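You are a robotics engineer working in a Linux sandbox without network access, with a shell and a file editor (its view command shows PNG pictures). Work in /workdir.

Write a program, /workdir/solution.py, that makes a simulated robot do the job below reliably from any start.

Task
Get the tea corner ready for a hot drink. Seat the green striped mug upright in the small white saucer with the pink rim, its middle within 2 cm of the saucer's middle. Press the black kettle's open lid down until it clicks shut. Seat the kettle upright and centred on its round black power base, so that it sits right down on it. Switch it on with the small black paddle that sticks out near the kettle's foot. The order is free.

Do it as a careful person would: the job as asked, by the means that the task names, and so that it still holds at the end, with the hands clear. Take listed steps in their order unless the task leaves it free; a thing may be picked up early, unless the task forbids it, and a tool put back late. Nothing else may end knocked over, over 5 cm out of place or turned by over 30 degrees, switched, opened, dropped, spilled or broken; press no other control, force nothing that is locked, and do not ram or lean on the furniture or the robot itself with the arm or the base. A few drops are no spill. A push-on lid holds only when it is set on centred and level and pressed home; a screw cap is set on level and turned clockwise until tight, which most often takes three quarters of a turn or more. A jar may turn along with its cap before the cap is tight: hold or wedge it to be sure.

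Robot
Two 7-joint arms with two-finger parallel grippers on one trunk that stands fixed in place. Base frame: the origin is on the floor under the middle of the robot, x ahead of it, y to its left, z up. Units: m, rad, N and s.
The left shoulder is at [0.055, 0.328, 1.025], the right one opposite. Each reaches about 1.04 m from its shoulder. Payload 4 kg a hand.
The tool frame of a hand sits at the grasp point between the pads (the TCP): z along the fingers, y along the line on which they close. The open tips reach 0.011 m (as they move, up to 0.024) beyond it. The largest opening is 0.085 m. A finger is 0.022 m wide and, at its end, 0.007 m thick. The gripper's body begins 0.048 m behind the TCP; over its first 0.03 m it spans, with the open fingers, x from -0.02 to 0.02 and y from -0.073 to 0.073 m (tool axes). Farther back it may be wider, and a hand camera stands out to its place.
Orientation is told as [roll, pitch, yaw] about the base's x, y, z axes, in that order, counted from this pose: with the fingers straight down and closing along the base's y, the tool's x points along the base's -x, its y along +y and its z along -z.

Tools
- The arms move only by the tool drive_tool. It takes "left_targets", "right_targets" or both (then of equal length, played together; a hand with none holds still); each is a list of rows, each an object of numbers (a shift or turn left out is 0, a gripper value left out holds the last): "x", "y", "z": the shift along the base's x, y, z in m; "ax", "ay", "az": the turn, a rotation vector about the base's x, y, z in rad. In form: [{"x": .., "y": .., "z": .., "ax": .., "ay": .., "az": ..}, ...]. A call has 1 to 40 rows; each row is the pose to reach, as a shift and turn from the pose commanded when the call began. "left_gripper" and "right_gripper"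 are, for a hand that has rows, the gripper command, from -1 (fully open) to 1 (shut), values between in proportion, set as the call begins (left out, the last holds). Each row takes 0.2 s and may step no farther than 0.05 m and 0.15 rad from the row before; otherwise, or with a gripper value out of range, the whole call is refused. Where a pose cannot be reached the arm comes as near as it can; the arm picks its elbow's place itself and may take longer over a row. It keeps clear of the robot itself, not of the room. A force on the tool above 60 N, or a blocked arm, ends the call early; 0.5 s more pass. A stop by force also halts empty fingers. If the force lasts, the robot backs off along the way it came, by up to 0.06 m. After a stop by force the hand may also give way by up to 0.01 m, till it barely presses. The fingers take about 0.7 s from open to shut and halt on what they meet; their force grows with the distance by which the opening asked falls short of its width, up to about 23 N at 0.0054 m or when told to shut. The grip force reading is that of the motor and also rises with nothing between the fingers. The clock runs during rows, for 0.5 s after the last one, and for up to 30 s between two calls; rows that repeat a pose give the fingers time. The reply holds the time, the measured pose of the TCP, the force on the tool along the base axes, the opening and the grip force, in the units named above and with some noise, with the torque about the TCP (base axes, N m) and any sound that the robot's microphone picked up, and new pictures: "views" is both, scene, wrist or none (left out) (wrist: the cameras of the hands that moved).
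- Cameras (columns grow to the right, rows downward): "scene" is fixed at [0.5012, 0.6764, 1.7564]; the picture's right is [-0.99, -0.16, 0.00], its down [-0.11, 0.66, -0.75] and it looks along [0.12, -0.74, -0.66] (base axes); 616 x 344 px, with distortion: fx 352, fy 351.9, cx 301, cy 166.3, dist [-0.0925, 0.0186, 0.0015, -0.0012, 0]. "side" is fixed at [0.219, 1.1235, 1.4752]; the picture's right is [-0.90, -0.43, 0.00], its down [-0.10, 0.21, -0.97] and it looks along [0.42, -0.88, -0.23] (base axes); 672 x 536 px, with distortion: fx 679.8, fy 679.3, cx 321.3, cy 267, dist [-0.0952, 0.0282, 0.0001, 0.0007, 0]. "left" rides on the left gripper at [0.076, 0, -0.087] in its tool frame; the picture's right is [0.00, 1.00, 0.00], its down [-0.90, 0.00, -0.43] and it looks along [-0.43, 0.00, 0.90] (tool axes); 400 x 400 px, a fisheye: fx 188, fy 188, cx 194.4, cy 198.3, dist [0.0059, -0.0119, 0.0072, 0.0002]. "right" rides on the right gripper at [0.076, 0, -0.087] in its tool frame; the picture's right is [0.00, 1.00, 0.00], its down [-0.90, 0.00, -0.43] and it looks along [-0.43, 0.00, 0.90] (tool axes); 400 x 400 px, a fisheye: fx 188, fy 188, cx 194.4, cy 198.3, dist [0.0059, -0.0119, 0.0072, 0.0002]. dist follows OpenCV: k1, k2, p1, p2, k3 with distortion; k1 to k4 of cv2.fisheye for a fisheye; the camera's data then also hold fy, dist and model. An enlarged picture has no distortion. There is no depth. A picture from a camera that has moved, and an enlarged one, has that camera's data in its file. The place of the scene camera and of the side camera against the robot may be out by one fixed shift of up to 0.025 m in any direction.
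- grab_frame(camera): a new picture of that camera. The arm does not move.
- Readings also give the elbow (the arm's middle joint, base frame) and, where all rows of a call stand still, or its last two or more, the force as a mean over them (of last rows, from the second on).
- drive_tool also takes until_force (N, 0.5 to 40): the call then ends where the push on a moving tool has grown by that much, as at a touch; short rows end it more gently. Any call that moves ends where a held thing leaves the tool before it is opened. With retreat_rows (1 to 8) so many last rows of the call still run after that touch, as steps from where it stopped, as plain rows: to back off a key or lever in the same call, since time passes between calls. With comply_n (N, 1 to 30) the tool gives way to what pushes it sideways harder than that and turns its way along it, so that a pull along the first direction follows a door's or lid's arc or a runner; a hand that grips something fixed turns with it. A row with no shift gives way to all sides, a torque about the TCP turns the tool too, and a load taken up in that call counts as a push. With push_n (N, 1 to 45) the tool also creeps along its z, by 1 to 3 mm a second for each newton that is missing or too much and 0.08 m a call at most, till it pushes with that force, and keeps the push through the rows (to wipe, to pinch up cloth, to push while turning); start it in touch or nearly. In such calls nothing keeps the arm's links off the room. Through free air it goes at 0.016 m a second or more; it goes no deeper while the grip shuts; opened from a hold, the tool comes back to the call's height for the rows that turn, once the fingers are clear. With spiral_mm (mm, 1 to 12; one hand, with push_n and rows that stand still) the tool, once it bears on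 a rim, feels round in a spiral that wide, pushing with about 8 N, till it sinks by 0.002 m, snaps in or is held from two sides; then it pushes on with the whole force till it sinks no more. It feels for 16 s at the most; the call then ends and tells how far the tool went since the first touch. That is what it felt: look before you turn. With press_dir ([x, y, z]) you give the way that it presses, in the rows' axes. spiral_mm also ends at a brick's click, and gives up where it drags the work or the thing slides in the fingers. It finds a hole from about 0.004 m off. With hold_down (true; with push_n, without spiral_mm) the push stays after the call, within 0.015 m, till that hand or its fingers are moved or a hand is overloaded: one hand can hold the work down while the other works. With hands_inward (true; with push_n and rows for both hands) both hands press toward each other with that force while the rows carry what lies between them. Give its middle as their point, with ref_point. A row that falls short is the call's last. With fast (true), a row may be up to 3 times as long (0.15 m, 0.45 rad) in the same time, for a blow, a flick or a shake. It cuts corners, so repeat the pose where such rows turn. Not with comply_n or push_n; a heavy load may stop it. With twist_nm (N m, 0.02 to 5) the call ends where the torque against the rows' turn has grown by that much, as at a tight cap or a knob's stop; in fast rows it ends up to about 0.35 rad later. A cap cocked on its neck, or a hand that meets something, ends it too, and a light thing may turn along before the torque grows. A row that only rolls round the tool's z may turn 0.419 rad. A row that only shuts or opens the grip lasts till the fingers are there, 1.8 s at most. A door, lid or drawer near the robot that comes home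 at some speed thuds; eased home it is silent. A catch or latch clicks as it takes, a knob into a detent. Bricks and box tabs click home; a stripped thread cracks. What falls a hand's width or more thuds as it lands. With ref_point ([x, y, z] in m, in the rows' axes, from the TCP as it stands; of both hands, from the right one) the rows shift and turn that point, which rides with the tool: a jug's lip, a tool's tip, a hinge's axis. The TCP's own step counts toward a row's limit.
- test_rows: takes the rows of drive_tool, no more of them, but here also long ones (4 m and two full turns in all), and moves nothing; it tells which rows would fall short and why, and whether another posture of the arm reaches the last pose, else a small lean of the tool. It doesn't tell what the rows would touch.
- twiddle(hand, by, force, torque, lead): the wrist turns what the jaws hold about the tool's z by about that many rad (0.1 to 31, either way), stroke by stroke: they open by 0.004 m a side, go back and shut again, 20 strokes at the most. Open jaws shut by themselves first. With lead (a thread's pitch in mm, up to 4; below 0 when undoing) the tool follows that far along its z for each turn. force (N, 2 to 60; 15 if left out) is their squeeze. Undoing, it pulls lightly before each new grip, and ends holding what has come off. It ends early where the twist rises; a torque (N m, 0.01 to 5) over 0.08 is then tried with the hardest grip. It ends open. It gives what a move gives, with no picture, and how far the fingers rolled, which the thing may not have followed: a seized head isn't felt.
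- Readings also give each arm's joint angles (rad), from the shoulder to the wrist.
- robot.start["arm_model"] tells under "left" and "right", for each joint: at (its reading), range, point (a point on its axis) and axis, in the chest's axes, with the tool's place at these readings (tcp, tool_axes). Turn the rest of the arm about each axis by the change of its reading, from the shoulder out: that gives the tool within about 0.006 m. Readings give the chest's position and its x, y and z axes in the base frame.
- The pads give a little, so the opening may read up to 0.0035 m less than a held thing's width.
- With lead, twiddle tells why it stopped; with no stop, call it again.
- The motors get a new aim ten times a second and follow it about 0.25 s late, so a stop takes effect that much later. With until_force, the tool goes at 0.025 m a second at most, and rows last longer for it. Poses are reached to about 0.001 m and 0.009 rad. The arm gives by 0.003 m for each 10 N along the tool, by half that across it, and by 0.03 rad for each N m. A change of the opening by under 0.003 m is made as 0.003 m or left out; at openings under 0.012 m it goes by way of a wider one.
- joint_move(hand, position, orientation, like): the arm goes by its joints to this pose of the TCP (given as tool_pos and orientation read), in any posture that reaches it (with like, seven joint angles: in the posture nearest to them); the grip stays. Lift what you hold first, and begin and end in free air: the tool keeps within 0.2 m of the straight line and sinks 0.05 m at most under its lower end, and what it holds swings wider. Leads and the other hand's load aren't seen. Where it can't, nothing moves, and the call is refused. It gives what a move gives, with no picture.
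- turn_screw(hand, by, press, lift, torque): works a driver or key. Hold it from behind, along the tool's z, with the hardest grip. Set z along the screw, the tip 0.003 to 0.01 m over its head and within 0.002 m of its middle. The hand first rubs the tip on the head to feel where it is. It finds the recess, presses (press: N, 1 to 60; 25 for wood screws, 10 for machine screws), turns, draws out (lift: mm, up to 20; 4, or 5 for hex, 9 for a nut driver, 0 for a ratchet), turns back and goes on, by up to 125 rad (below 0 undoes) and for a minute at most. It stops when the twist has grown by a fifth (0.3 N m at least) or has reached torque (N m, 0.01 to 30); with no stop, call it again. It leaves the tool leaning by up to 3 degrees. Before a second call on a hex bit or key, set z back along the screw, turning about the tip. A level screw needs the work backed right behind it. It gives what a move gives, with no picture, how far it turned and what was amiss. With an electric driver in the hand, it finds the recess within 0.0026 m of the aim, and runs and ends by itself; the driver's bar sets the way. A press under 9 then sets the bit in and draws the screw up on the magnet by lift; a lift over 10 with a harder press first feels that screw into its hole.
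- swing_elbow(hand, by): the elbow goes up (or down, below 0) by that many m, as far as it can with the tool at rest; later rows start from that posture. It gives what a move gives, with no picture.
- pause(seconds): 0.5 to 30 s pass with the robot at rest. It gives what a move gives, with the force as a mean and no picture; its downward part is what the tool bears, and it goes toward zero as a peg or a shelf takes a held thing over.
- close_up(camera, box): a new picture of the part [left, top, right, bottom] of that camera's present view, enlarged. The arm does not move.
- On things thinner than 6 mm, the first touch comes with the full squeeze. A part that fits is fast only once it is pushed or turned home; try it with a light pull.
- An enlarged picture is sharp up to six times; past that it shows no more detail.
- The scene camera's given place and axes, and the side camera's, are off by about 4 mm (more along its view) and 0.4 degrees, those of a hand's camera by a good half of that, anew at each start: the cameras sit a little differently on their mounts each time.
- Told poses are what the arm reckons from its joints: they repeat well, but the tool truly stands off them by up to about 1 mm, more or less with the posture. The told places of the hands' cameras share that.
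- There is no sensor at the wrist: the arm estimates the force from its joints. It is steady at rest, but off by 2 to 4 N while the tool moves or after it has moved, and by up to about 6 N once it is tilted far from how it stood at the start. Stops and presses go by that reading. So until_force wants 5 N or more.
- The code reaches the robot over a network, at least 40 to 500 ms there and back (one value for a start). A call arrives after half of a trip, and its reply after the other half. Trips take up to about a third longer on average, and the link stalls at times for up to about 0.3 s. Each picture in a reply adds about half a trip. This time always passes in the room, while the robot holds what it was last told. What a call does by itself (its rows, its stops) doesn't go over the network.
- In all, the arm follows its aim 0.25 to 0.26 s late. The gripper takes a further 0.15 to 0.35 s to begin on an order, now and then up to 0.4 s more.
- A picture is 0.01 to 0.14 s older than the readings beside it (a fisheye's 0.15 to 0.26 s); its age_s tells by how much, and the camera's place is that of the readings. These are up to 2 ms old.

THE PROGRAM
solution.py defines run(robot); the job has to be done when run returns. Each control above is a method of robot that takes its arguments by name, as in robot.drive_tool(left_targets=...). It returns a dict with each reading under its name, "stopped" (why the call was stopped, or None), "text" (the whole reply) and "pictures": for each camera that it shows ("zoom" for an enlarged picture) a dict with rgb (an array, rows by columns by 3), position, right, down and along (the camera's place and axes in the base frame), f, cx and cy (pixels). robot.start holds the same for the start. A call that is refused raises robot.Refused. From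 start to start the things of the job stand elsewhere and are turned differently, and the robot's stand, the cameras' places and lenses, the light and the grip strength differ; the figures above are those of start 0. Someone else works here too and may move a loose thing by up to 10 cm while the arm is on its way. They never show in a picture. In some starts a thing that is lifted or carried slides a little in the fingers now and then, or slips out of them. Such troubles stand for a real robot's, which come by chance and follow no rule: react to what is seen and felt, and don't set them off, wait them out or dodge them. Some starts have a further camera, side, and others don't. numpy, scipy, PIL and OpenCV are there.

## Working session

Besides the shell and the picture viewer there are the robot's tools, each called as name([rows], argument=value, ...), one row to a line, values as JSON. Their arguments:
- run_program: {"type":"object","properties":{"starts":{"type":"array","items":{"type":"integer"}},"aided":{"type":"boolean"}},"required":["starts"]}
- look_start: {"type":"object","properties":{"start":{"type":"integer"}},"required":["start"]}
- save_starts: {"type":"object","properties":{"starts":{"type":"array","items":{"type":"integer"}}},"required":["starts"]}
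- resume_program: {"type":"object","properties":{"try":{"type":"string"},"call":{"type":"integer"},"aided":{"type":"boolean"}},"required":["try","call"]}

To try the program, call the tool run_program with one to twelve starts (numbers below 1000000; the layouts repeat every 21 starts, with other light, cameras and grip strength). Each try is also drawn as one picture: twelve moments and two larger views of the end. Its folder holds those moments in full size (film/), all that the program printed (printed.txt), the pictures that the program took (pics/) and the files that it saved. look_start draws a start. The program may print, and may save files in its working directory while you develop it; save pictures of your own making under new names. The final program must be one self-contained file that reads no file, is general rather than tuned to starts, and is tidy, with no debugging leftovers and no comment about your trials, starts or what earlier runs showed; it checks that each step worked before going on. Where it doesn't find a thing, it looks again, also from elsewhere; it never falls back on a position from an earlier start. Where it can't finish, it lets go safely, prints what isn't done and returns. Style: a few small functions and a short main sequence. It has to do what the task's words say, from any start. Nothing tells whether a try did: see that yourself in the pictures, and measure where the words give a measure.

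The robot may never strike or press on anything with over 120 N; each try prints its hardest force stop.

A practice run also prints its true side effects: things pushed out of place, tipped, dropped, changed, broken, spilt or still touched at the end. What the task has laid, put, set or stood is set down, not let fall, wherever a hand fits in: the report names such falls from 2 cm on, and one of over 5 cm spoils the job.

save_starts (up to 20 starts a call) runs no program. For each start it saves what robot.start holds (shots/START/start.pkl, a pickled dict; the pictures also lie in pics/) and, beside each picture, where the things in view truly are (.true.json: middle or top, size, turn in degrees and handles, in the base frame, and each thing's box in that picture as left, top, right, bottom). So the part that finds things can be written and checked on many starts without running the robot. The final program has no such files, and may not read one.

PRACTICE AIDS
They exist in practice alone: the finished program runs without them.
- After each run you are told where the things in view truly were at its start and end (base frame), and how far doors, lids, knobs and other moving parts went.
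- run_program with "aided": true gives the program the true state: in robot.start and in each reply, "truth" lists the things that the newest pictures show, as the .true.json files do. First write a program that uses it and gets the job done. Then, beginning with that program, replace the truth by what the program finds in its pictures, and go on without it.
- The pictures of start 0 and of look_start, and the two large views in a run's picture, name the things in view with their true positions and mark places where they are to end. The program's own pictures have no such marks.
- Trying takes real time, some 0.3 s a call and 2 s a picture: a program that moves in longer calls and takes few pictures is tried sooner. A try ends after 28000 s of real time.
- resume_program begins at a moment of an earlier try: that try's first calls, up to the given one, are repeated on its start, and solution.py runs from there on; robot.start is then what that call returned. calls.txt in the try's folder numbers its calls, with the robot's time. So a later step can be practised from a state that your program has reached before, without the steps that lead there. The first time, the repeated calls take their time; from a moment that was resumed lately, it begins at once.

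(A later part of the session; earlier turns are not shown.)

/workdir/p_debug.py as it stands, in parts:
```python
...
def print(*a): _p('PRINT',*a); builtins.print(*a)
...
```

```bash
cd /workdir && cat p_hand.py p_job.py
```

```text
# ---------------------------------------------------------------- moving

ROW_NAMES = "x", "y", "z", "ax", "ay", "az"
TOOL_DOWN = np.diag([-1.0, 1.0, -1.0])
FINGERTIP = np.array([-0.011, 0, 0.024])
WIDE = 0.085
CLEAR_HEIGHT = COUNTER + 0.30


def backed(pose, distance):
    return Pose(pose.pos - distance * pose.rot[:, 2], pose.rot)


def raised(pose, distance):
    return Pose(pose.pos + distance * UP, pose.rot)


def tip_at(point, rot):
    return Pose(point - rot @ FINGERTIP, rot)


class Hand:
    def __init__(self, robot, side):
        self.robot, self.side = robot, side
        self.read(robot.start)
        model = robot.start["arm_model"][side]
        self.points = np.array(model["point"]) + robot.start["chest position"]
        self.axes, self.limits = np.array(model["axis"]), np.array(model["range"])
        self.start_joints, self.start_pose, self.shoulder = np.array(model["at"]), self.pose, self.points[1]
        self.lens = robot.start["pictures"][side]
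        eye, axes = camera_pose(self.lens)
        self.mount = Pose((eye - self.pose.pos) @ self.pose.rot, self.pose.rot.T @ axes)
        self.lens_offset = lens_offset(self.lens, self.pose)
        outward = np.sign(self.shoulder[1])
        self.home = Pose(np.array([0.42, 0.45 * outward, COUNTER + 0.32]), facing(rad(-30) * outward, rad(35)))
        self.holding = False

    def read(self, reply):
        rot = Rotation.from_euler("xyz", reply[f"{self.side}_orientation"]).as_matrix() @ TOOL_DOWN
        self.pose = Pose(np.array(reply[f"{self.side}_tool_pos"]), rot)
        self.gap, self.push = reply[f"{self.side}_finger_gap"], reply[f"{self.side}_ft_force"][2]
        self.stopped, self.clicks = reply.get("stopped"), reply.get("text", "").count("click")

    def look(self, shape, pose, cover):
        """A view from the hand, enlarged around the shape at the pose if that is in sight and not close by."""
        if pose:
            ray = (pose.pos + shape.middle * UP - place(self.pose, self.mount.pos)) @ self.pose.rot @ self.mount.rot
            distance, middle = np.linalg.norm(ray), np.array(project(self.lens, ray))
            if distance > 2 * shape.size and ray[2] > 0.55 * distance:
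                half = self.lens["f"] * shape.size / distance
                box = np.r_[middle - half, middle + half].clip(0, len(self.lens["rgb"])).astype(int).tolist()
                return View(self.robot.close_up(camera=self.side, box=box)["pictures"]["zoom"], self, cover)
        return View(self.robot.grab_frame(camera=self.side)["pictures"][self.side], self, cover)

    def posture(self, pose, bend=1):
        """Joint angles for the pose, elbow up and wrist bent down (1) or up (-1), and the strain in them."""
        def errors(joints):
            pos, rot = self.start_pose
            for point, swing in zip(self.points[::-1], turn(self.axes * (joints - self.start_joints)[:, None])[::-1]):
                pos, rot = point + swing @ (pos - point), swing @ rot
            return np.r_[100 * (pos - pose.pos), 20 * turn_between(rot, pose.rot),
                         [0.3, 0, 1, 0.7, 0.3, 0.4, 0.2] * (joints - easy)]

        easy = np.array([0, 0.4, -max(0, pose.rot[1, 2]) if bend < 0 else 0, 1.6, 0, 0.6 * bend, 0])
        low, high = self.limits.T + [[0.2], [-0.2]]
        (low if bend > 0 else high)[5] = 0
        seeds = (easy + [0, 0, 0, 0, roll, 0.4 * bend, 0] for roll in (-1.2, 1.2))
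        found = min((least_squares(errors, seed, bounds=(low, high)) for seed in seeds), key=lambda found: found.cost)
        return found.x, found.cost

    def above(self, pose):
        """The pose lifted clear of everything on the counter, and drawn in a little."""
        rise = max(0, CLEAR_HEIGHT - pose.pos[2])
        return Pose(pose.pos + rise * (UP + 0.4 * level(heading(self.shoulder - pose.pos))), pose.rot)

    def strain(self, pose, bend=1):
        return max(self.posture(p, bend)[1] for p in (pose, self.above(backed(pose, 0.1))))

    def drive(self, rows, gap=None, **options):
        """Rows of shift and turn from the pose commanded last; gap is the opening to take."""
        if gap is not None:
            options[f"{self.side}_gripper"] = float(np.clip(1 - 2 * gap / WIDE, -1, 1))
        options[f"{self.side}_targets"] = [dict(zip(ROW_NAMES, map(float, row))) for row in rows]
        self.read(self.robot.drive_tool(**options))

    def move(self, *poses, step=0.035, spin=0.1, **options):
        """Go in straight lines through the poses."""
        rows, last = [], self.pose
        for pose in poses:
            shift, swing = pose.pos - last.pos, turn_between(last.rot, pose.rot)
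            count = int(max(np.linalg.norm(shift) / step, np.linalg.norm(swing) / spin)) + 1
            rows += [between(last, pose, (row + 1) / count) for row in range(count)]
            last = pose
        for first in range(0, len(rows), 40):
            self.drive([np.r_[row.pos - self.pose.pos, turn_between(self.pose.rot, row.rot)]
                        for row in rows[first:first + 40]], **options)
            if self.stopped:
                break

    def reach(self, *poses, **options):
        """Move, and make sure that the hand got there."""
        self.move(*poses, **options)
        if self.stopped or np.linalg.norm(self.pose.pos - poses[-1].pos) > 0.012:
            raise Trouble(f"the {self.side} hand was held up ({self.stopped or 'out of reach'})")

    def travel(self, pose, bend=1, gap=None):
        """Go to the pose by way of the free air above the counter."""
        if self.pose.pos[2] < CLEAR_HEIGHT - 0.01:
            self.move(self.above(self.pose))
        high = self.above(pose)
        orientation = Rotation.from_matrix(high.rot @ TOOL_DOWN).as_euler("xyz").tolist()
        try:
            self.read(self.robot.joint_move(hand=self.side, position=high.pos.tolist(), orientation=orientation,
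                                            like=self.posture(high, bend)[0].tolist()))
        except self.robot.Refused:
            self.move(high)
        self.reach(pose, gap=gap)

    def go_home(self):
        if np.linalg.norm(self.pose.pos - self.home.pos) > 0.01:
            with suppress(Trouble):
                self.travel(self.home, gap=WIDE)

    def grasp(self, narrowest, widest):
        self.drive([[0]] * 7, gap=0)
        self.holding = True
        if not narrowest < self.gap < widest:
            raise Trouble(f"the {self.side} hand did not get a proper hold")

    def let_go(self):
        """Open a little and draw the fingers back."""
        self.drive([[0]] * 6, gap=self.gap + 0.024)
        self.holding = False
        self.move(backed(self.pose, 0.11), step=0.02)

    def press(self, depth, most):
        """Press down bit by bit till it clicks, and come up again. Tells whether it clicked and did not click back."""
        start, free, clicks, sunk = self.pose, self.push, 0, 0
        while not clicks and self.push - free < most and start.pos[2] - self.pose.pos[2] < depth and sunk < 0.08:
            self.drive([[0, 0, -0.003], [0, 0, -0.006]])
            clicks, sunk = self.clicks, sunk + 0.006
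        self.drive([[0, 0, z] for z in np.linspace(-0.002, sunk + 0.01, 7)])
        return clicks == 1 and not self.clicks


# ---------------------------------------------------------------- keeping track of the things

class Thing:
    """A thing's shape, a match that nothing else gives, the seat that it belongs on, and where it is thought to be."""

    def __init__(self, shape, unmistakable, seat=None, seat_height=0.0):
        self.shape, self.unmistakable, self.seat, self.seat_height = shape, unmistakable, seat, seat_height
        self.partner, self.pose = seat, None
        if seat:
            seat.partner = self

    def near_seat(self, pose, distance):
        return self.seat and self.seat.pose and apart(pose, self.seat.pose) < distance

    def standing(self, pose):
        """The thing as it would stand at the pose: on the counter or on its seat."""
        return upright(pose, self.seat_height if self.near_seat(pose, 0.06) else 0, yaw(pose))


class Corner:
    """The two hands, the four things, and how the steps have gone."""

    def __init__(self, robot):
        self.left, self.right = self.hands = Hand(robot, "left"), Hand(robot, "right")
        self.base, self.saucer = Thing(BASE, 0.55), Thing(SAUCER, 0.39)
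        self.kettle, self.mug = Thing(OPEN_KETTLE, 0.39, self.base, 0.016), Thing(MUG, 0.55, self.saucer, 0.007)
        self.tries, self.done, self.detour = Counter(), set(), []

    def look(self, thing, pose=None):
        """Both hands' views, enlarged around the pose if there is one, and without the thing's partner."""
        partner = thing.partner
        cover = (partner.shape, partner.pose) if partner.pose and partner.shape.cone else None
        return [hand.look(thing.shape, pose, cover) for hand in self.hands]

    def guesses(self, thing, anywhere):
        """Where the thing may be: at its last place, else around that or anywhere on the counter."""
        regions = [(np.array([0.7, y, COUNTER]), (0.25, 0.17)) for y in (0.45, 0.15, -0.15, -0.45) if anywhere]
        if thing.pose:
            regions.append((thing.standing(thing.pose).pos, (0.12, 0.12)))
            yield thing.pose
        views = self.look(thing)
        found = [locate(thing.shape, views, *region) for region in regions]
        found.sort(key=lambda pose: -match(thing.shape, views, pose))
        yield from [pose for rank, pose in enumerate(found) if all(apart(pose, p) > 0.03 for p in found[:rank])][:3]

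    def spot(self, thing, needed=GLIMPSED, anywhere=False):
        """Look closely at each guess, and keep the best. Tells whether the thing showed as well as needed."""
        best = needed
        for guess in self.guesses(thing, anywhere):
            views = self.look(thing, guess)
            pose = locate(thing.shape, views, thing.standing(guess).pos, (0.03, 0.03), count=2000)
            if thing.near_seat(pose, 0.17):
                pose = tipped(thing.shape, views, pose)
            quality = match(thing.shape, views, pose)
            if quality > best:
                thing.pose, best = pose, quality
            if quality > SURELY_SEEN:
                break
        return best > needed

    def find(self, thing):
        """Look for the thing around its last place, else all over the counter, from one lookout after another."""
        if thing.pose and self.spot(thing, SEEN):
            return
        self.clear_hands()
        lookouts = [(self.left, 0.18), (self.right, -0.18), (self.left, 0.42), (self.right, -0.42)]
        while not self.spot(thing, max(thing.unmistakable, SEEN if lookouts else 0), anywhere=True):
            if not lookouts:
                raise Trouble(f"the {thing.shape.name} can't be found")
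            self.clear_hands()
            hand, y = lookouts.pop(0)
            hand.travel(Pose(np.array([0.5, y, COUNTER + 0.36]), facing(0, rad(42))))

    def has_moved(self, seat):
        """Whether a seat that should be covered surely shows elsewhere. If not, it keeps its place."""
        before = seat.pose
        self.spot(seat, seat.unmistakable)
        if apart(before, seat.pose) < 0.025:
            seat.pose = before
        return seat.pose is not before

    def find_with_seat(self, thing):
        self.find(thing)
        if not thing.near_seat(thing.pose, 0.1) or self.has_moved(thing.seat):
            self.find(thing.seat)

    def check_seated(self, thing, play, slant):
        """Look whether the thing stands upright in the middle of its seat."""
        self.find_with_seat(thing)
        if apart(thing.pose, thing.seat.pose) / play + lean(thing.pose) / slant > 1:
            raise Trouble(f"the {thing.shape.name} does not stand in the middle of the {thing.seat.shape.name}")

    def still_at(self, thing, pose):
        return self.spot(thing) and apart(pose, thing.pose) < 0.02 and abs(wrap(yaw(pose) - yaw(thing.pose))) < rad(15)

    def approach(self, thing, plan, gap, bend=1):
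        """Bring a hand close to its pose of work at the thing, planning anew whenever that stands otherwise."""
        for _ in range(4):
            planned = thing.standing(thing.pose)
            hand, work = plan(planned)
            (self.left if hand is self.right else self.right).go_home()
            hand.travel(backed(riding(work, planned, thing.pose), 0.1), bend, gap)
            if self.still_at(thing, planned):
                hand.reach(backed(riding(work, planned, thing.pose), 0.06), step=0.01, until_force=10)
                if self.still_at(thing, planned):
                    return hand, riding(work, planned, thing.pose)
            hand.move(backed(hand.pose, 0.05))
            self.find(thing)
        raise Trouble(f"the {thing.shape.name} does not stay in its place")

    def clear_hands(self):
        """Set down what is held, and take both hands home."""
        for hand in self.hands:
            if hand.holding:
                if hand.gap > 0.012:
                    hand.move(raised(hand.pose, -0.06), step=0.003, until_force=7)
                hand.let_go()
            elif hand.pose.pos[2] < COUNTER + 0.17:
                hand.move(backed(hand.pose, 0.1), step=0.02)
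        for hand in self.hands:
            hand.go_home()


def easiest_way(hands, point, azimuth, leeway, tilt):
    """The hand and pose that reach a point with little strain, pointing within leeway of the azimuth."""
    ways = [(hand, off, Pose(point, facing(azimuth + off, tilt)))
            for hand in hands for off in np.linspace(-leeway, leeway, 7)]
    hand, _, pose = min(ways, key=lambda way: way[0].strain(way[2]) + 0.3 * (way[1] / leeway) ** 2)
    return hand, pose


def carry(hand, thing, goal):
    """Bring the held thing to the goal, straight up first if it hangs lower than that."""
    rise = goal.pos[2] - thing.pose.pos[2]
    if rise > 0.005 and apart(thing.pose, goal) > 0.01:
        carry(hand, thing, raised(thing.pose, rise))
    way = [riding(hand.pose, thing.pose, between(thing.pose, goal, share)) for share in np.linspace(0.2, 1, 5)]
    hand.reach(*way, step=0.016, spin=0.05)
    thing.pose = goal
    if hand.gap < 0.015:
        raise Trouble(f"the {thing.shape.name} slipped out")


def short_of(start, goal, distance):
    """The pose on the way from start to goal that has so far still to go."""
    return between(start, goal, max(0, 1 - distance / (apart(start, goal) + 1e-6)))


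# ---------------------------------------------------------------- handling the kettle
# The fingers come from the side, rolled so that one wedges the handle from within, a little higher,
# and the other from without: the full kettle then can't swing forward between them.

WEDGE = rad(33)
KETTLE_CARRIED, KETTLE_LOW = 0.042, 0.029


def easiest_facing(hand, grip, kettle, base):
    """The least strain with which the gripped kettle stands on the base, paddle toward the robot, and its angle."""
    return min((hand.strain(riding(grip, kettle, upright(base, 0, rad(angle))), -1) + awkward, rad(angle))
               for angle, awkward in ((160, 0), (145, 1), (230, 0), (245, 1)))


def handle_grip(hand, kettle, base):
    """The grip on the handle that is easiest both where the kettle stands and on the base."""
    def grips():
        for side in (1, -1):
            for skew in rad([0, 15, 30]):
                rot = facing(yaw(kettle) - side * (np.pi / 2 + skew), rad(12)) @ turn([0, 0, -side * WEDGE])
                grip = Pose(place(kettle, GRIP), rot)
                yield max(hand.strain(grip, -1), easiest_facing(hand, grip, kettle, base)[0]) + 12 * skew, grip

    return min(grips(), key=lambda way: way[0])[1]


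def see_held_kettle(corner, hand):
    """Look how the kettle hangs in the hand."""
    kettle = corner.kettle
    views, guess = corner.look(kettle, kettle.pose), Pose(hand.pose.pos - kettle.pose.rot @ GRIP, kettle.pose.rot)
    kettle.pose = fit(KETTLE, views, guess, [0.004, 0.01, 0.04, 0.03, 0.15, 0.08], GRIP, 3000, trust=0.1)


def detour_for_cord(corner):
    """If the cord rises taut over the base: places beside the base by which the kettle's foot nudges it off."""
    views = [hand.look(TAUT_CORD, None, None) for hand in corner.hands]
    cord = fit(TAUT_CORD, views, upright(corner.base.pose, 0, 0), [0.04, 0.04, 0.02, 0, 0.1, np.pi / 2],
               TAUT_CORD.middle * UP, 20000)
    if match(TAUT_CORD, views, cord) < 0.42:
        return []
    to_socket, to_robot = level(yaw(cord)), level(yaw(cord) + np.sign(yaw(cord)) * np.pi / 2)
    return [along * to_socket + across * to_robot
            for along, across in ((0.03, 0.11), (0.03, 0.06), (0.03, 0.02), (0.005, 0), (0, 0))]


def bring_over_base(corner, hand, angle):
    """Carry the kettle till it hangs just over the base, with the other hand looking on from the side."""
    def beside_base(offset, height):
        return upright(Pose(base.pose.pos + offset, base.pose.rot), height, angle)

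    kettle, base = corner.kettle, corner.base
    entry = beside_base(corner.detour[0] if corner.detour else 0, KETTLE_CARRIED)
    for to_go in (0.19, 0):
        see_held_kettle(corner, hand)
        carry(hand, kettle, short_of(kettle.pose, entry, to_go))
    corner.left.travel(Pose(base.pose.pos + 0.3 * level(rad(110)) + 0.22 * UP, facing(rad(-70), rad(18))))
    for offset in corner.detour:
        see_held_kettle(corner, hand)
        corner.spot(base, SEEN)
        carry(hand, kettle, beside_base(offset, KETTLE_LOW + 0.002))
    for _ in range(7):
        see_held_kettle(corner, hand)
        if not corner.spot(base, SEEN):
            carry(hand, kettle, upright(kettle.pose, 0.11, angle))
        elif apart(kettle.pose, base.pose) > 0.02 or lean(kettle.pose) > rad(6):
            carry(hand, kettle, upright(base.pose, KETTLE_CARRIED, angle))
        elif apart(kettle.pose, base.pose) > 0.004 or kettle.pose.pos[2] > COUNTER + KETTLE_LOW + 0.007:
            carry(hand, kettle, upright(base.pose, KETTLE_LOW, angle))
        else:
            carry(hand, kettle, between(kettle.pose, upright(base.pose, KETTLE_LOW, angle), 0.5))
            return
    raise Trouble("the kettle could not be centred over the base")


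# ---------------------------------------------------------------- handling the mug

MUG_WAIST, MUG_CARRIED = 0.068, 0.036


def mug_grip(corner, mug):
    """A grip near the handle's line; on every other try slantwise, from the free side where the saucer is."""
    azimuth, leeway = yaw(mug) + (np.pi if abs(yaw(mug)) > np.pi / 2 else 0), rad(40)
    if corner.tries[seat_mug] % 2 == 0:
        from_saucer = wrap(heading(mug.pos - corner.saucer.pose.pos) - azimuth)
        azimuth, leeway = azimuth + np.clip(from_saucer, -leeway, leeway), rad(3)
    return easiest_way([corner.left], mug.pos + MUG_WAIST * UP, azimuth, leeway, rad(50))


def see_held_mug(mug, hand, origin):
    """Look into the held mug. If it has slid down, take it clear of the saucer, where it can be gripped anew."""
    mug.pose = fit(HELD_MUG, [hand.look(HELD_MUG, None, None)], mug.pose, [0.012, 0.012, 0.045, 0, 0, 0], count=3000)
    if hand.pose.pos[2] - mug.pose.pos[2] > MUG_WAIST + 0.015:
        if mug.near_seat(mug.pose, 0.08):
            carry(hand, mug, upright(short_of(origin, mug.seat.pose, 0.12), MUG_CARRIED, yaw(mug.pose)))
        raise Trouble("the mug slid down in the fingers")


def bring_over_saucer(corner, hand):
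    """Carry the mug till it hangs over the saucer, with the hand turned so that it has the saucer in sight."""
    mug, saucer, origin = corner.mug, corner.saucer, corner.mug.pose
    azimuth = np.clip(heading(saucer.pose.pos - mug.pose.pos) + rad(45), rad(-80), rad(-35))
    angle = yaw(mug.pose) + azimuth - heading(hand.pose.rot[:, 2])
    for _ in range(3):
        see_held_mug(mug, hand, origin)
        carry(hand, mug, upright(short_of(mug.pose, saucer.pose, 0.14), MUG_CARRIED, angle))
        corner.spot(saucer, SEEN)
        for to_go in (0.09, 0, 0):
            see_held_mug(mug, hand, origin)
            carry(hand, mug, upright(short_of(mug.pose, saucer.pose, to_go), MUG_CARRIED, angle))
        if not corner.has_moved(saucer):
            return
    raise Trouble("the mug could not be centred over the saucer")


# ---------------------------------------------------------------- the steps

def shut_lid(corner):
    """Press the kettle's lid shut"""
    def behind_lid(pose):
        return easiest_way(corner.hands, place(pose, [0.12, 0, 0.26]), yaw(pose) + np.pi, rad(50), rad(45))

    kettle = corner.kettle
    corner.find(kettle)
    hand, work = corner.approach(kettle, behind_lid, gap=0)
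    knob = [on_lid(KNOB + 0.025 * UP, LID_OPEN)] + [on_lid(KNOB, angle) for angle in rad([82, 65, 45, 25, 12, 5])]
    behind, *sweep = (tip_at(place(kettle.pose, point), work.rot) for point in knob)
    hand.reach(behind, step=0.02)
    kettle.shape = KETTLE
    hand.move(*sweep, step=0.008, until_force=15)
    clicked = hand.clicks or hand.press(depth=0.035, most=46)
    hand.move(backed(raised(hand.pose, 0.03), 0.06))
    if not clicked:
        raise Trouble("the lid did not click")


def seat_kettle(corner):
    """Seat the kettle on its base"""
    kettle, base, hand = corner.kettle, corner.base, corner.right
    corner.find_with_seat(kettle)
    corner.detour = corner.detour or detour_for_cord(corner)
    _, grip = corner.approach(kettle, lambda pose: (hand, handle_grip(hand, pose, base.pose)), gap=0.062, bend=-1)
    hand.reach(grip, step=0.008, until_force=10)
    empty = hand.push
    hand.grasp(0.024, 0.05)
    _, angle = easiest_facing(hand, grip, kettle.pose, base.pose)
    carry(hand, kettle, upright(kettle.pose, KETTLE_CARRIED, yaw(kettle.pose)))
    if empty - hand.push < 4:
        raise Trouble("the kettle did not come up")
    bring_over_base(corner, hand, angle)
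    hand.move(raised(hand.pose, -0.03), step=0.002, until_force=10)
    hand.let_go()
    corner.check_seated(kettle, play=0.0095, slant=rad(4))


def seat_mug(corner):
    """Seat the mug in the saucer"""
    mug = corner.mug
    corner.find_with_seat(mug)
    hand, grip = corner.approach(mug, lambda pose: mug_grip(corner, pose), gap=WIDE)
    hand.reach(grip, step=0.008, until_force=8)
    hand.grasp(0.066, 0.083)
    carry(hand, mug, upright(mug.pose, MUG_CARRIED, yaw(mug.pose)))
    bring_over_saucer(corner, hand)
    hand.move(raised(hand.pose, -0.045), step=0.003, until_force=6)
    hand.let_go()
    corner.check_seated(mug, play=0.015, slant=rad(20))


def switch_on(corner):
    """Switch the kettle on"""
    def over_paddle(pose):
        point = place(pose, PADDLE @ [0.109, 0, 0.036])
        hand, way = easiest_way(corner.hands, point, heading(pose.pos - point), rad(45), rad(50))
        return hand, tip_at(*way)

    kettle = corner.kettle
    if seat_kettle not in corner.done:
        raise Trouble("the kettle is not on its base")
    hand, work = corner.approach(kettle, over_paddle, gap=0)
    hand.reach(work, step=0.015)
    if not (kettle.near_seat(kettle.pose, 0.02) and hand.press(depth=0.03, most=22)):
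        corner.done.remove(seat_kettle)
        raise Trouble("the paddle did not stay down, so the kettle is to be seated anew")


STEPS = shut_lid, seat_kettle, seat_mug, switch_on
MOST_TRIES = 5


def attempt(step, corner, robot):
    """Try a step, and leave the hands empty and at home."""
    corner.tries[step] += 1
    try:
        step(corner)
        corner.done.add(step)
    except (Trouble, robot.Refused) as trouble:
        print(f"{step.__doc__}: {trouble}.")
    corner.clear_hands()


def run(robot):
    corner = Corner(robot)
    corner.clear_hands()
    while pending := [step for step in STEPS if step not in corner.done and corner.tries[step] < MOST_TRIES]:
        attempt(pending[0], corner, robot)
    undone = [step.__doc__ for step in STEPS if step not in corner.done]
    print("Not done: " + "; ".join(undone) + "." if undone else "The tea corner is ready.")
```

```bash
cd /workdir && cat p_debug.py mk.sh sm.sh lg.sh ed.py u1.py meas.py; ls
```

```text
# ======================= development logging only
import pickle, builtins, traceback, time
_OUT=open('log.txt','w'); _LOG=[]; _T={}; _now=[0]; _last={}
np.set_printoptions(suppress=True,linewidth=200)
def _p(*a): builtins.print('%.0f'%_now[0],*a,file=_OUT,flush=True)
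def print(*a): _p('PRINT',*a); builtins.print(*a)
def _truth(name):
    T=_T
    try:
        if name=='kettle':
            k=T['kettle']; A=[[.029,0,.1025],[.116,0,.119]]; B=[k['centre'],k['handles'][0]]
            if k['tilt']<1:
                R=turn(UP*rad(k['yaw'])); return Pose(np.array(k['centre'])-R@A[0]+.0005*UP,R)
            A=np.array(A+[[.0592,0,.209],[.0339,-.0591,.022]]); B=np.array(B+[T['kettle lid']['pivot'],T['kettle switch']['pivot']])
            R=Rotation.align_vectors(B-B.mean(0),A-A.mean(0))[0].as_matrix(); return Pose(B.mean(0)-R@A.mean(0),R)
        if name=='power base': return Pose(np.r_[T['kettle base_top']['top'][:2],COUNTER],np.eye(3))
        if name=='mug':
            m=T['green mug']; a=rad(m['yaw']); return Pose(np.array(m['centre'])-.0205*level(a)-.048*UP,turn(UP*a))
        if name=='saucer': return Pose(np.r_[T['rose saucer']['centre'][:2],COUNTER],np.eye(3))
    except KeyError: return None
def _err(shape,pose,views):
    t=_truth(shape.name); s='%s %s yaw %.0f lean %.1f M%.2f %s'%(shape.name,pose.pos.round(3),np.degrees(yaw(pose)),np.degrees(lean(pose)),_match(shape,views,pose),' '.join('%.2f%s'%(_match(shape,[v],pose),'' if 'dist' in v.picture else 'z') for v in views))
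    if t is None: return s
    s+=' ERR %s'%((pose.pos-t.pos)*1000).round(0)
    s+=(' %s'%np.degrees(turn_between(t.rot,pose.rot)).round(0) if shape.name in('kettle','mug') else '')
    return s+(' tilt %.0f'%_T['green mug']['tilt'] if shape.name=='mug' else '')
def _steps(): return '/'.join(f.name for f in traceback.extract_stack() if f.name in('shut_lid','seat_kettle','seat_mug','switch_on','check_seated','approach','find','spot','see_held_kettle','see_held_mug','inspect'))
class _Robot:
    def __init__(s,r): s._r=r; s.start=r.start; s.Refused=r.Refused; s.n=0
    def __getattr__(s,name):
        def call(**kw):
            try: r=getattr(s._r,name)(**kw)
            except s._r.Refused as e: _p('REFUSED',name,kw if name=='close_up' else '',str(e)[:300]); raise
            s.n+=1; _now[0]=r.get('t',_now[0]); _last['n']=s.n
            if r.get('truth'): _T.update({t['name']+('_top' if 'top' in t else ''):t for t in r['truth']})
            if name in('drive_tool','joint_move'):
                side=kw.get('hand') or ('left' if 'left_targets' in kw else 'right')
                other=[l[:170] for l in r['text'].split('\n') if l and not l.startswith(('left_','right_','chest','t:','right joints','left joints'))]
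                fr=[f.name for f in traceback.extract_stack() if f.name not in('call','drive','move','reach','<lambda>')][-1]
                _p('#%d'%s.n,side[0],name[0],fr,np.round(r[side+'_tool_pos'],3),'F',np.round(r[side+'_ft_force'],0),'gap %.4f'%r[side+'_finger_gap'],'q',np.round(r[side+'_joint angles'],1),other or '')
            return r
        return call
_match=match
def _wrap():
    global locate,fit,attempt,tipped
    tp=tipped
    def tipped(shape,views,pose):
        p=tp(shape,views,pose)
        if p is not pose: _p('  V LEANS','#%d'%_last['n'],_err(shape,p,views))
        return p
    lo,f0,at,lk,cs=locate,fit,attempt,Corner.look,Corner.check_seated
    def look(s,thing,pose=None):
        views=lk(s,thing,pose); g=thing.partner if not thing.seat else None
        _LOG.append(dict(tag=_steps(),name=thing.shape.name,open=thing.shape is OPEN_KETTLE,at=pose and tuple(pose),pics=[v.picture for v in views],hands=[(tuple(h.pose),h.gap) for h in s.hands],
                         cover=tuple(g.pose) if g and g.pose else None,offsets=_last['off'],truth=dict(_T),n=_last['n'],t=_now[0]))
        return views
    hl=Hand.look
    def hlook(h,shape,pose,cover):
        v=hl(h,shape,pose,cover)
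        if shape is HELD_MUG: _LOG.append(dict(tag=_steps(),name='mug',open=False,at=None,pics=[v.picture],hands=[(tuple(h.pose),h.gap)],cover=None,offsets=_last['off'],truth=dict(_T),n=_last['n'],t=_now[0]))
        return v
    Hand.look=hlook
    def locate(shape,views,near,reach,**k):
        p=lo(shape,views,near,reach,**k); _p('  V',_steps().split('/',1)[-1].replace('/spot','').replace('/inspect',''),'wide' if reach[0]>.1 else 'near','#%d'%_last['n'],_err(shape,p,views)); return p
    def fit(shape,views,guess,spread,*a,**k):
        p=f0(shape,views,guess,spread,*a,**k)
        if 'held' in _steps(): _p('  V held','#%d'%_last['n'],_err(shape,p,views),'BASE',{k:v for k,v in _T.get('kettle base_top',{}).items() if k in('top','yaw')} if shape is KETTLE else '')
        if shape is TAUT_CORD: _p('  V CORD',_err(shape,p,views))
        return p
    def check_seated(c,thing,*a,**k):
        try: cs(c,thing,*a,**k)
        finally:
            t,u=_truth(thing.shape.name),_truth(thing.seat.shape.name)
            _p('  SEATED',thing.shape.name,'off %.1f lean %.1f'%(1000*apart(thing.pose,thing.seat.pose),np.degrees(lean(thing.pose))),'TRUE off %.1f z %.1f lean %.1f'%(1000*apart(t,u),1000*(t.pos[2]-COUNTER),np.degrees(lean(t))) if t and u else '')
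    def attempt(step,*a,**k):
        _p('STEP',step.__name__); return at(step,*a,**k)
    ci=Corner.__init__
    def init(c,robot):
        ci(c,robot); _last['off']={h.side:h.lens_offset for h in c.hands}; _p('OFFSETS',[(h.lens_offset*1000).round(1) for h in c.hands])
    Corner.look,Corner.check_seated,Corner.__init__=look,check_seated,init
_wrap(); _run=run
def run(robot):
    if robot.start.get('truth'): _T.update({t['name']+('_top' if 'top' in t else ''):t for t in robot.start['truth']})
    try: _run(_Robot(robot))
    finally: pickle.dump(_LOG,open('log.pkl','wb'))
cd /workdir; cat p_head.py p_vision.py p_hand.py p_job.py > final.py
if [ "$1" = final ]; then cp final.py solution.py; else cat final.py p_debug.py > solution.py; fi
python3 -c "import ast;ast.parse(open('/workdir/solution.py').read())"; wc -l final.py
# usage: sm.sh 018
for d in runs/$1*; do echo "== $d"; grep "SEATED\|PRINT\|LEANS\|REFUSED\|out of reach\|thud\|blocked\|left the" $d/log.txt | grep -v "corner is ready" | sed 's/ q \[[^]]*\] / /' | cut -c1-${2:-150}; done
# usage: lg.sh run from to
awk -v a=$2 -v b=$3 '$1>=a && $1<=b' runs/$1/log.txt | sed 's/check_seated\///g; s/the commanded pose.*//; s/the force on the tool changed by as much as was asked/FORCE/' | cut -c1-220
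def rep(a,b,files=('p_head.py','p_vision.py','p_hand.py','p_job.py')):
    fs=[f for f in files if a in open(f).read()]; assert len(fs)==1,(a,fs)
    s=open(fs[0]).read(); assert s.count(a)==1,(a,s.count(a)); open(fs[0],'w').write(s.replace(a,b))
from e2 import *
import json
from PIL import Image
def pic(run,n):
    f=glob.glob(f'/workdir/runs/{run}/pics/{n:03d}_*.png'); assert len(f)==1,f
    p={k:(np.array(v) if k in('position','right','down','along') else v) for k,v in json.load(open(f[0][:-3]+'json')).items()}
    p['rgb']=np.array(Image.open(f[0]).convert('RGB')); return p
def view(run,n,gap=.085,cover=None):
    p=pic(run,n); eye,ax=camera_pose(p)
    M=np.c_[[0,1,0],[-.903,0,-.43],[-.43,0,.903]]; rot=ax@M.T
    return View(p,types.SimpleNamespace(pose=Pose(eye-rot@[.076,0,-.087],rot),gap=gap,lens_offset=np.zeros(3)),cover)
def show(shape,vs,p): return '%s yaw %.0f M %.2f %s'%(p.pos.round(3),np.degrees(yaw(p)),match(shape,vs,p),np.round([match(shape,[v],p) for v in vs],2))
if __name__=='__main__':
    r='026_start113'
    for a,b in((126,127),(142,143),(153,154)):
        vs=[view(r,a),view(r,b)]; print(a)
        for reg in [(np.array([0.7, y, COUNTER]), (0.25, 0.17)) for y in (0.45, 0.15, -0.15, -0.45)]+[(np.array([.817,.419,COUNTER]),(.12,.12))]:
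            print('  ',show(MUG,vs,locate(MUG,vs,*reg)))
    for a,b in((124,125),(128,129),(140,141),(151,152)):
        vs=[view(r,a),view(r,b)]
        for near in ([.817,.419],[.82,.32],[.95,-.25]):
            print(a,near,show(MUG,vs,locate(MUG,vs,np.r_[near,COUNTER],(.06,.06),count=4000)))
import numpy as np,sys
lv=lambda a:np.array([np.cos(np.radians(a)),np.sin(np.radians(a))])
for l in sys.stdin:
    v=list(map(float,l.split()))
    if not v: continue
    n=v[0]; m=np.array(v[1:3]); s=np.array(v[4:6]); k=np.array(v[6:8]); b=np.array(v[9:11])
    print(int(n),'mug box middle %.1f mm, mug axis %.1f mm, kettle axis %.1f mm'%(1e3*np.linalg.norm(m-s),1e3*np.linalg.norm(m-.0205*lv(v[3])-s),1e3*np.linalg.norm(k-.029*lv(v[8])-b)))
aid1.py
aid2.py
c1.py
c2.py
c3.py
c4.pkl
c4.py
c5.py
c6.py
dev.py
e2.py
ed.py
ev.py
final.py
kl.py
lg.sh
meas.py
mk.sh
mkx.py
mot0.py
old1
old2
old3
old4
old5
old6
old7
p_debug.py
p_hand.py
p_head.py
p_job.py
p_vision.py
pics
runs
sh2.py
shots
show.py
sm.sh
solution.py
start0
t1.py
t10.py
t11.py
t12.py
t13.py
t14.py
t15.py
t16.py
t17.py
t18.py
t19.py
t2.py
t20.py
t21.py
t22.py
t23.py
t24.py
t25.py
t26.py
t27.py
t28.py
t29.py
t3.py
t30.py
t31.py
t32.pkl
t32.py
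t33.pkl
t33.py
t4.py
t5.py
t6.py
t7.py
t8.py
t9.py
tab.py
tab.txt
tiles.py
u1.py
u2.py
u3.py
v
```

```bash
cd /workdir && ls runs/027_start128 runs/027_start128/film; cat runs/027_start128/printed.txt; sed -n 1,200p runs/027_start128/calls.txt | cut -c1-220 | sed -n 50,130p; cat u2.py u3.py
```

```text
runs/027_start128:
calls.txt
film
film.png
pics
printed.txt
solution.py

runs/027_start128/film:
00_0s.png
01_37s.png
02_53s.png
03_79s.png
04_108s.png
05_132s.png
06_151s.png
07_187s.png
08_225s.png
09_270s.png
10_302s.png
11_348s.png
Seat the kettle on its base: the right hand was held up (out of reach).
The tea corner is ready.
50 85.9 s grab_frame
51 86.1 s grab_frame
52 98.8 s joint_move
53 100.4 s drive_tool
54 100.6 s close_up
55 100.8 s grab_frame
56 103.6 s drive_tool
57 103.7 s close_up
58 103.9 s grab_frame
59 107.7 s drive_tool
60 110.3 s drive_tool
61 113.0 s drive_tool
62 113.1 s close_up
63 113.3 s grab_frame
64 116.7 s drive_tool
65 116.8 s close_up
66 117.0 s grab_frame
67 121.4 s drive_tool
68 125.0 s joint_move
69 126.2 s drive_tool
70 126.4 s close_up
71 126.5 s grab_frame
72 127.2 s close_up
73 127.3 s close_up
74 127.7 s grab_frame
75 127.9 s grab_frame
76 128.5 s close_up
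77 128.7 s grab_frame
78 130.7 s drive_tool
79 130.8 s close_up
80 130.9 s grab_frame
81 131.5 s close_up
82 131.7 s close_up
83 132.1 s grab_frame
84 132.3 s grab_frame
85 132.9 s close_up
86 133.1 s close_up
87 135.7 s drive_tool
88 135.8 s close_up
89 136.0 s grab_frame
90 136.7 s close_up
91 136.8 s close_up
92 137.2 s grab_frame
93 137.4 s grab_frame
94 137.9 s close_up
95 138.1 s close_up
96 140.0 s drive_tool
97 141.4 s drive_tool
98 144.3 s drive_tool
99 146.1 s drive_tool
100 147.3 s drive_tool
101 150.7 s joint_move
102 151.5 s drive_tool
103 153.5 s drive_tool
104 167.0 s joint_move
105 168.7 s drive_tool
106 168.9 s close_up
107 169.1 s close_up
108 170.6 s grab_frame
109 170.8 s grab_frame
110 172.1 s close_up
111 172.4 s close_up
112 173.9 s close_up
113 174.1 s close_up
114 174.5 s grab_frame
115 174.7 s grab_frame
116 175.2 s close_up
117 175.5 s close_up
118 175.9 s grab_frame
119 176.1 s grab_frame
120 184.5 s joint_move
121 186.8 s drive_tool
122 186.9 s close_up
123 187.1 s grab_frame
124 191.6 s drive_tool
125 191.8 s close_up
126 191.9 s grab_frame
127 193.5 s grab_frame
128 193.7 s grab_frame
129 195.2 s close_up
130 195.4 s grab_frame
import re,glob,numpy as np,collections
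S=collections.defaultdict(list)
for f in sorted(glob.glob('runs/01[789]*/log.txt')+glob.glob('runs/02*/log.txt')):
    for l in open(f):
        m=re.search(r'V (\S*) (near|wide) #\d+ (kettle|power base|mug|saucer) .* M(-?[\d.]+) .*ERR \[([^\]]*)\]',l)
        if m:
            e=np.hypot(*list(map(float,m[5].split()))[:2])
            S[m[3],m[1].split('/')[-1] if 'find' in m[1] else 'other',m[2],e<25].append(float(m[4]))
for k in sorted(S):
    a=np.array(S[k]); print(k,len(a),'min %.2f p5 %.2f p25 %.2f med %.2f p95 %.2f max %.2f'%(a.min(),*np.percentile(a,[5,25,50,95]),a.max()))
from u1 import *
r='027_start130'
vs=[view(r,174),view(r,175)]
m=locate(MUG,vs,np.r_[.858,.086,COUNTER+.007],(.03,.03),count=2000); print('mug',show(MUG,vs,m)); m2=tipped(MUG,vs,m); print(show(MUG,vs,m2),np.degrees(lean(m2)))
cov=(MUG,m)
vs=[view(r,176,cover=cov),view(r,177,cover=cov)]
print('saucer',show(SAUCER,vs,locate(SAUCER,vs,np.r_[.858,.086,COUNTER],(.03,.03),count=2000)))
vs=[view(r,178,cover=cov),view(r,179,cover=cov)]
g=locate(SAUCER,vs,np.r_[.858,.086,COUNTER],(.12,.12)); print('wide',show(SAUCER,vs,g))
vs=[view(r,180,cover=cov),view(r,182,cover=cov)]
p=locate(SAUCER,vs,g.pos,(.03,.03),count=2000);print('near',show(SAUCER,vs,p))
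sheet([overlay(v,SAUCER,p,None,1) for v in vs],2,'v/a.png')
vs=[view(r,187),view(r,188)]
m=locate(MUG,vs,np.r_[.858,.086,COUNTER+.007],(.03,.03),count=2000); print('mug',show(MUG,vs,m)); m2=tipped(MUG,vs,m); print(show(MUG,vs,m2),np.degrees(lean(m2)))
cov=(MUG,m)
vs=[view(r,189,cover=cov),view(r,190,cover=cov)]
print('saucer',show(SAUCER,vs,locate(SAUCER,vs,np.r_[.858,.086,COUNTER],(.03,.03),count=2000)))
vs=[view(r,130),view(r,132)]
print('saucer first',show(SAUCER,vs,locate(SAUCER,vs,np.r_[.858,.086,COUNTER],(.03,.03),count=2000)))
vs=[view(r,160),view(r,161)]
print('saucer carry',show(SAUCER,vs,locate(SAUCER,vs,np.r_[.858,.086,COUNTER],(.03,.03),count=2000)))
```

```bash
cd /workdir && ls runs/027_start128/pics | grep png | sed -n 55,115p | tr '\n' ' '; python3 tiles.py 027_start128 66 90 300 6; cat tiles.py; sh lg.sh 028_start128 85 150
```

```text
094_zoom.png 095_zoom.png 097_left.png 098_right.png 099_zoom.png 100_zoom.png 102_zoom.png 103_right.png 104_zoom.png 105_zoom.png 106_left.png 107_right.png 108_zoom.png 109_zoom.png 123_zoom.png 124_zoom.png 125_left.png 126_right.png 127_zoom.png 128_zoom.png 129_zoom.png 130_zoom.png 131_left.png 132_right.png 133_zoom.png 134_zoom.png 135_left.png 137_right.png 141_zoom.png 142_right.png 144_zoom.png 145_right.png 146_left.png 147_right.png 148_zoom.png 149_right.png 154_zoom.png 155_right.png 157_zoom.png 158_right.png 163_zoom.png 164_right.png 165_zoom.png 166_zoom.png 168_zoom.png 169_right.png 170_zoom.png 171_zoom.png 177_zoom.png 178_right.png 179_zoom.png 180_zoom.png 181_left.png 182_right.png 183_zoom.png 185_zoom.png 194_left.png 195_right.png 196_zoom.png 197_zoom.png 198_left.png import sys,glob
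from PIL import Image, ImageDraw
run,a,b=sys.argv[1],int(sys.argv[2]),int(sys.argv[3]); W=int(sys.argv[4]) if len(sys.argv)>4 else 330; N=int(sys.argv[5]) if len(sys.argv)>5 else 5
fs=[f for f in sorted(glob.glob(f'/workdir/runs/{run}/pics/*.png')) if a<=int(f.split('/')[-1][:3])<=b]
im=Image.new('RGB',(W*N,W*((len(fs)+N-1)//N)))
for i,f in enumerate(fs):
    p=Image.open(f).convert('RGB').resize((W,W)); ImageDraw.Draw(p).text((3,3),f.split('/')[-1],fill='yellow'); im.paste(p,((i%N)*W,(i//N)*W))
im.save('/workdir/v/'+(sys.argv[6] if len(sys.argv)>6 else 'a')+'.png')
103 #52 r j travel [ 0.629 -0.141  1.246] F [ 0. -0.  3.] gap 0.0852 q [-0.5  0.8 -0.8  0.9  2.3 -1.5 -1. ] 
104 #53 r d travel [ 0.688 -0.121  1.09 ] F [-2. -1.  3.] gap 0.0621 q [-0.4  1.1 -0.7  0.9  2.4 -1.4 -0.8] 
104   V approach near #55 kettle [ 0.796 -0.02   0.945] yaw -176 lean 0.0 M0.75 0.49z 0.80 ERR [-2. -2.  0.] [ 0.  0. -1.]
108 #56 r d approach [ 0.685 -0.087  1.082] F [ 0. -2.  2.] gap 0.0621 q [-0.3  1.1 -0.7  0.9  2.4 -1.4 -0.8] 
108   V approach near #58 kettle [ 0.796 -0.021  0.945] yaw -176 lean 0.0 M0.70 0.42z 0.75 ERR [-2. -2.  0.] [ 0.  0. -1.]
112 #59 r d seat_kettle [ 0.682 -0.029  1.07 ] F [ 1. -2.  5.] gap 0.0621 q [-0.3  1.1 -0.7  0.9  2.4 -1.3 -0.8] 
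114 #60 r d grasp [ 0.681 -0.03   1.07 ] F [-2. -1.  2.] gap 0.0396 q [-0.3  1.1 -0.7  0.9  2.4 -1.3 -0.8] 
116 #61 r d carry [ 0.681 -0.03   1.11 ] F [ -0.  -1. -12.] gap 0.0393 q [-0.2  1.1 -0.7  0.9  2.4 -1.3 -0.8] 
116   V held #63 kettle [ 0.802 -0.016  0.987] yaw -175 lean 3.8 M0.30 0.55z 0.22 ERR [1. 2. 1.] [ 0. -1. -0.] BASE {'top': [0.814, -0.31, 0.962], 'yaw': -11.0}
120 #64 r d carry [ 0.685 -0.115  1.114] F [ -0.  -1. -12.] gap 0.0393 q [-0.4  1.  -0.7  1.1  2.3 -1.2 -0.8] 
120   V held #66 kettle [ 0.806 -0.12   0.989] yaw 175 lean 3.4 M0.30 0.55z 0.23 ERR [3. 3. 1.] [ 1. -2. -0.] BASE {'top': [0.814, -0.31, 0.962], 'yaw': -11.0}
124 #67 r d carry [ 0.696 -0.274  1.119] F [  0.   1. -11.] gap 0.0396 q [-0.7  0.9 -0.7  1.2  2.3 -1.2 -0.8] 
128 #68 l j travel [ 0.674 -0.012  1.246] F [1. 1. 1.] gap 0.0852 q [ 0.1  0.5 -0.1  1.2 -1.2  1.   1.6] 
130 #69 l d travel [ 0.703 -0.028  1.165] F [1. 2. 1.] gap 0.0852 q [ 0.1  0.6 -0.1  1.3 -1.3  1.   1.8] 
130   V held #71 kettle [ 0.804 -0.308  0.983] yaw 160 lean 0.6 M0.41 0.63z 0.25 ERR [4. 3. 0.] [ 1. -1. -2.] BASE {'top': [0.814, -0.31, 0.962], 'yaw': -11.0}
130   V spot near #73 power base [ 0.815 -0.31   0.945] yaw 17 lean 0.0 M0.63 0.63z 0.00z ERR [1. 0. 0.]
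133 #74 r d carry [ 0.707 -0.276  1.109] F [ -2.   1. -10.] gap 0.0396 q [-0.7  0.9 -0.7  1.2  2.3 -1.2 -0.8] 
133   V held #76 kettle [ 0.816 -0.31   0.974] yaw 160 lean 0.2 M0.39 0.59z 0.25 ERR [3. 3. 1.] [ 1. -1. -1.] BASE {'top': [0.814, -0.31, 0.962], 'yaw': -11.0}
133   V spot near #78 power base [ 0.814 -0.307  0.945] yaw -59 lean 0.0 M0.75 0.75z 0.00z ERR [0. 3. 0.]
136 #79 r d carry [ 0.706 -0.274  1.109] F [  1.  -1. -11.] gap 0.0396 q [-0.7  0.9 -0.7  1.2  2.3 -1.2 -0.8] 
139 #80 r d seat_kettle [ 0.706 -0.274  1.095] F [ 1. -2. -5.] gap 0.0393 q [-0.7  0.9 -0.7  1.2  2.3 -1.2 -0.7] ["stopped in row 12 (right hand): FORCE; 
142 #81 r d let_go [ 0.705 -0.275  1.095] F [-2. -1.  5.] gap 0.0636 q [-0.7  0.9 -0.7  1.2  2.3 -1.2 -0.7] 
144 #82 r d let_go [ 0.67  -0.375  1.118] F [-1. -1.  2.] gap 0.0636 q [-0.8  0.9 -0.7  1.1  2.3 -1.4 -0.8] 
144   V find near #84 kettle [ 0.815 -0.307  0.961] yaw 162 lean 0.0 M0.81 0.68z 0.88 ERR [-1.  3.  0.] [ 0.  0. -0.]
144   V check_seated near #86 power base [ 0.811 -0.309  0.945] yaw 115 lean 0.0 M0.45 0.54z 0.34z ERR [-3.  1.  0.]
144   V check_seated wide #88 power base [ 0.809 -0.296  0.945] yaw -152 lean 0.0 M0.34 0.39 0.30 ERR [-5. 14.  0.]
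144   V check_seated near #90 power base [ 0.811 -0.309  0.945] yaw -75 lean 0.0 M0.44 0.54z 0.33z ERR [-3.  1.  0.]
144   SEATED kettle off 0.6 lean 0.0 TRUE off 1.6 z 16.0 lean 0.0
150 #91 l d travel [ 0.676 -0.012  1.245] F [1. 2. 1.] gap 0.0852 q [ 0.1  0.5 -0.1  1.2 -1.2  1.   1.6] 
```

View /workdir/v/a.png

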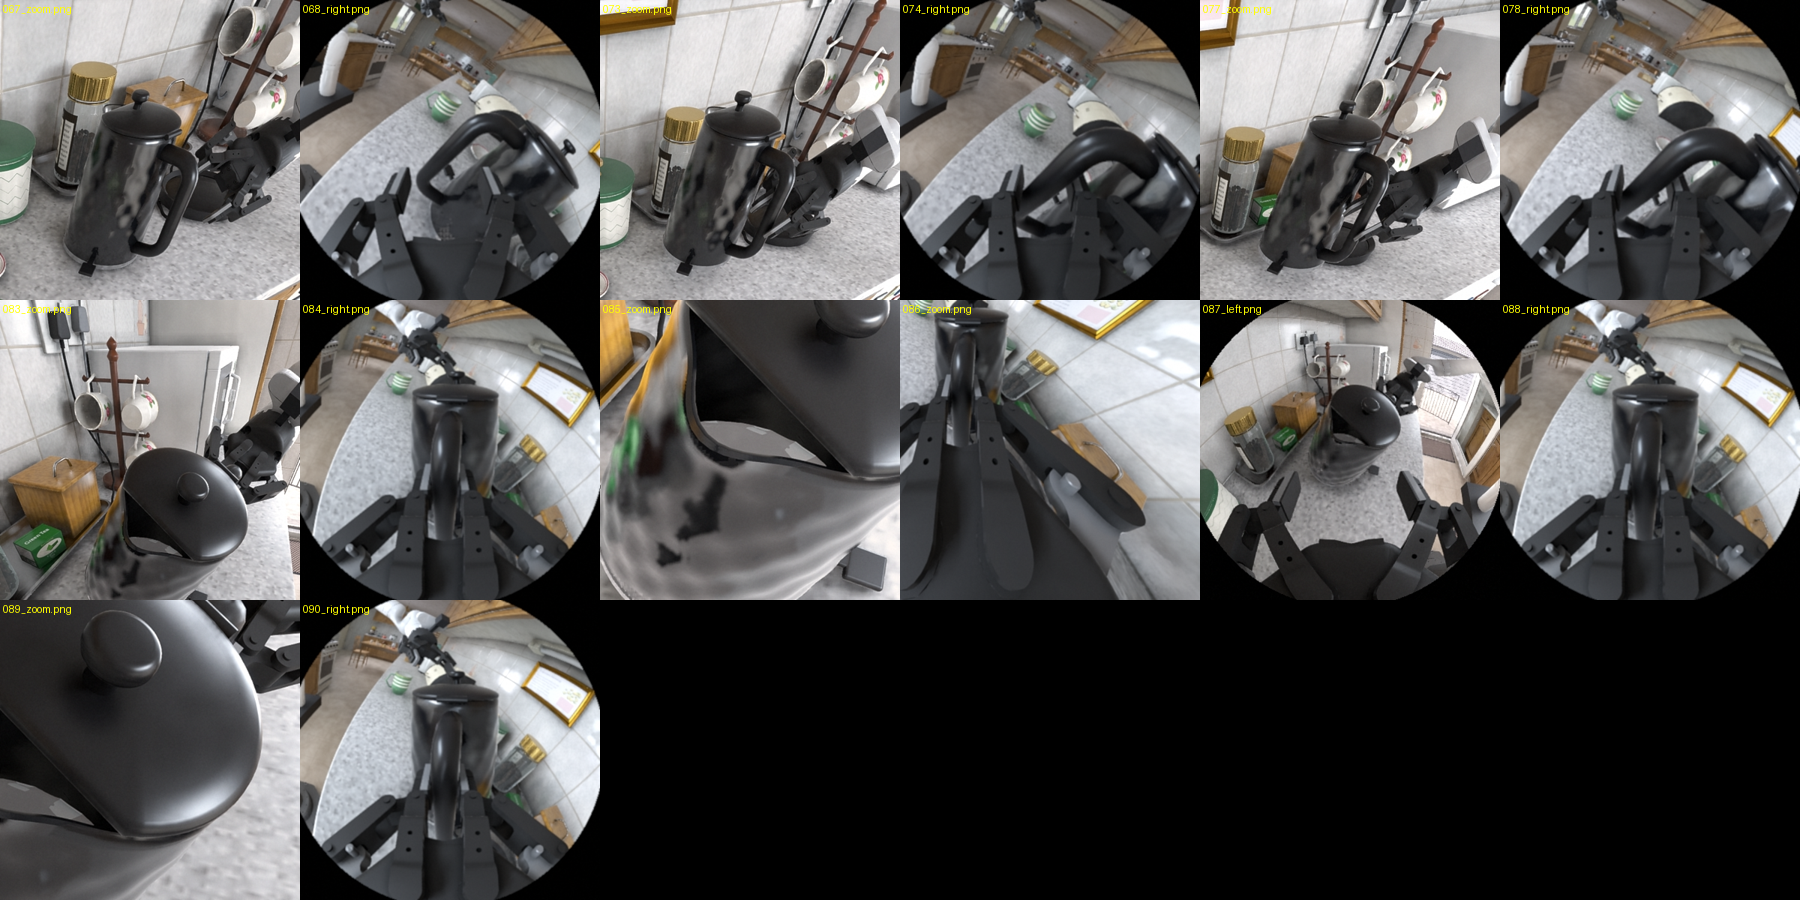

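```bash
cd /workdir && cat > solution.py <<'E'
import numpy as np
def run(robot):
    print({k:v for k,v in robot.start.items() if k in('t','right_tool_pos','right_finger_gap','right_ft_force','text')})
    print(list(robot.start))
    for cam in('scene','left'):
        r=robot.grab_frame(camera=cam)
        for t in r.get('truth',[]):
            if 'kettle' in t['name']: print(cam,{k:v for k,v in t.items() if k!='box'})
E
```

```text
(no output)
```

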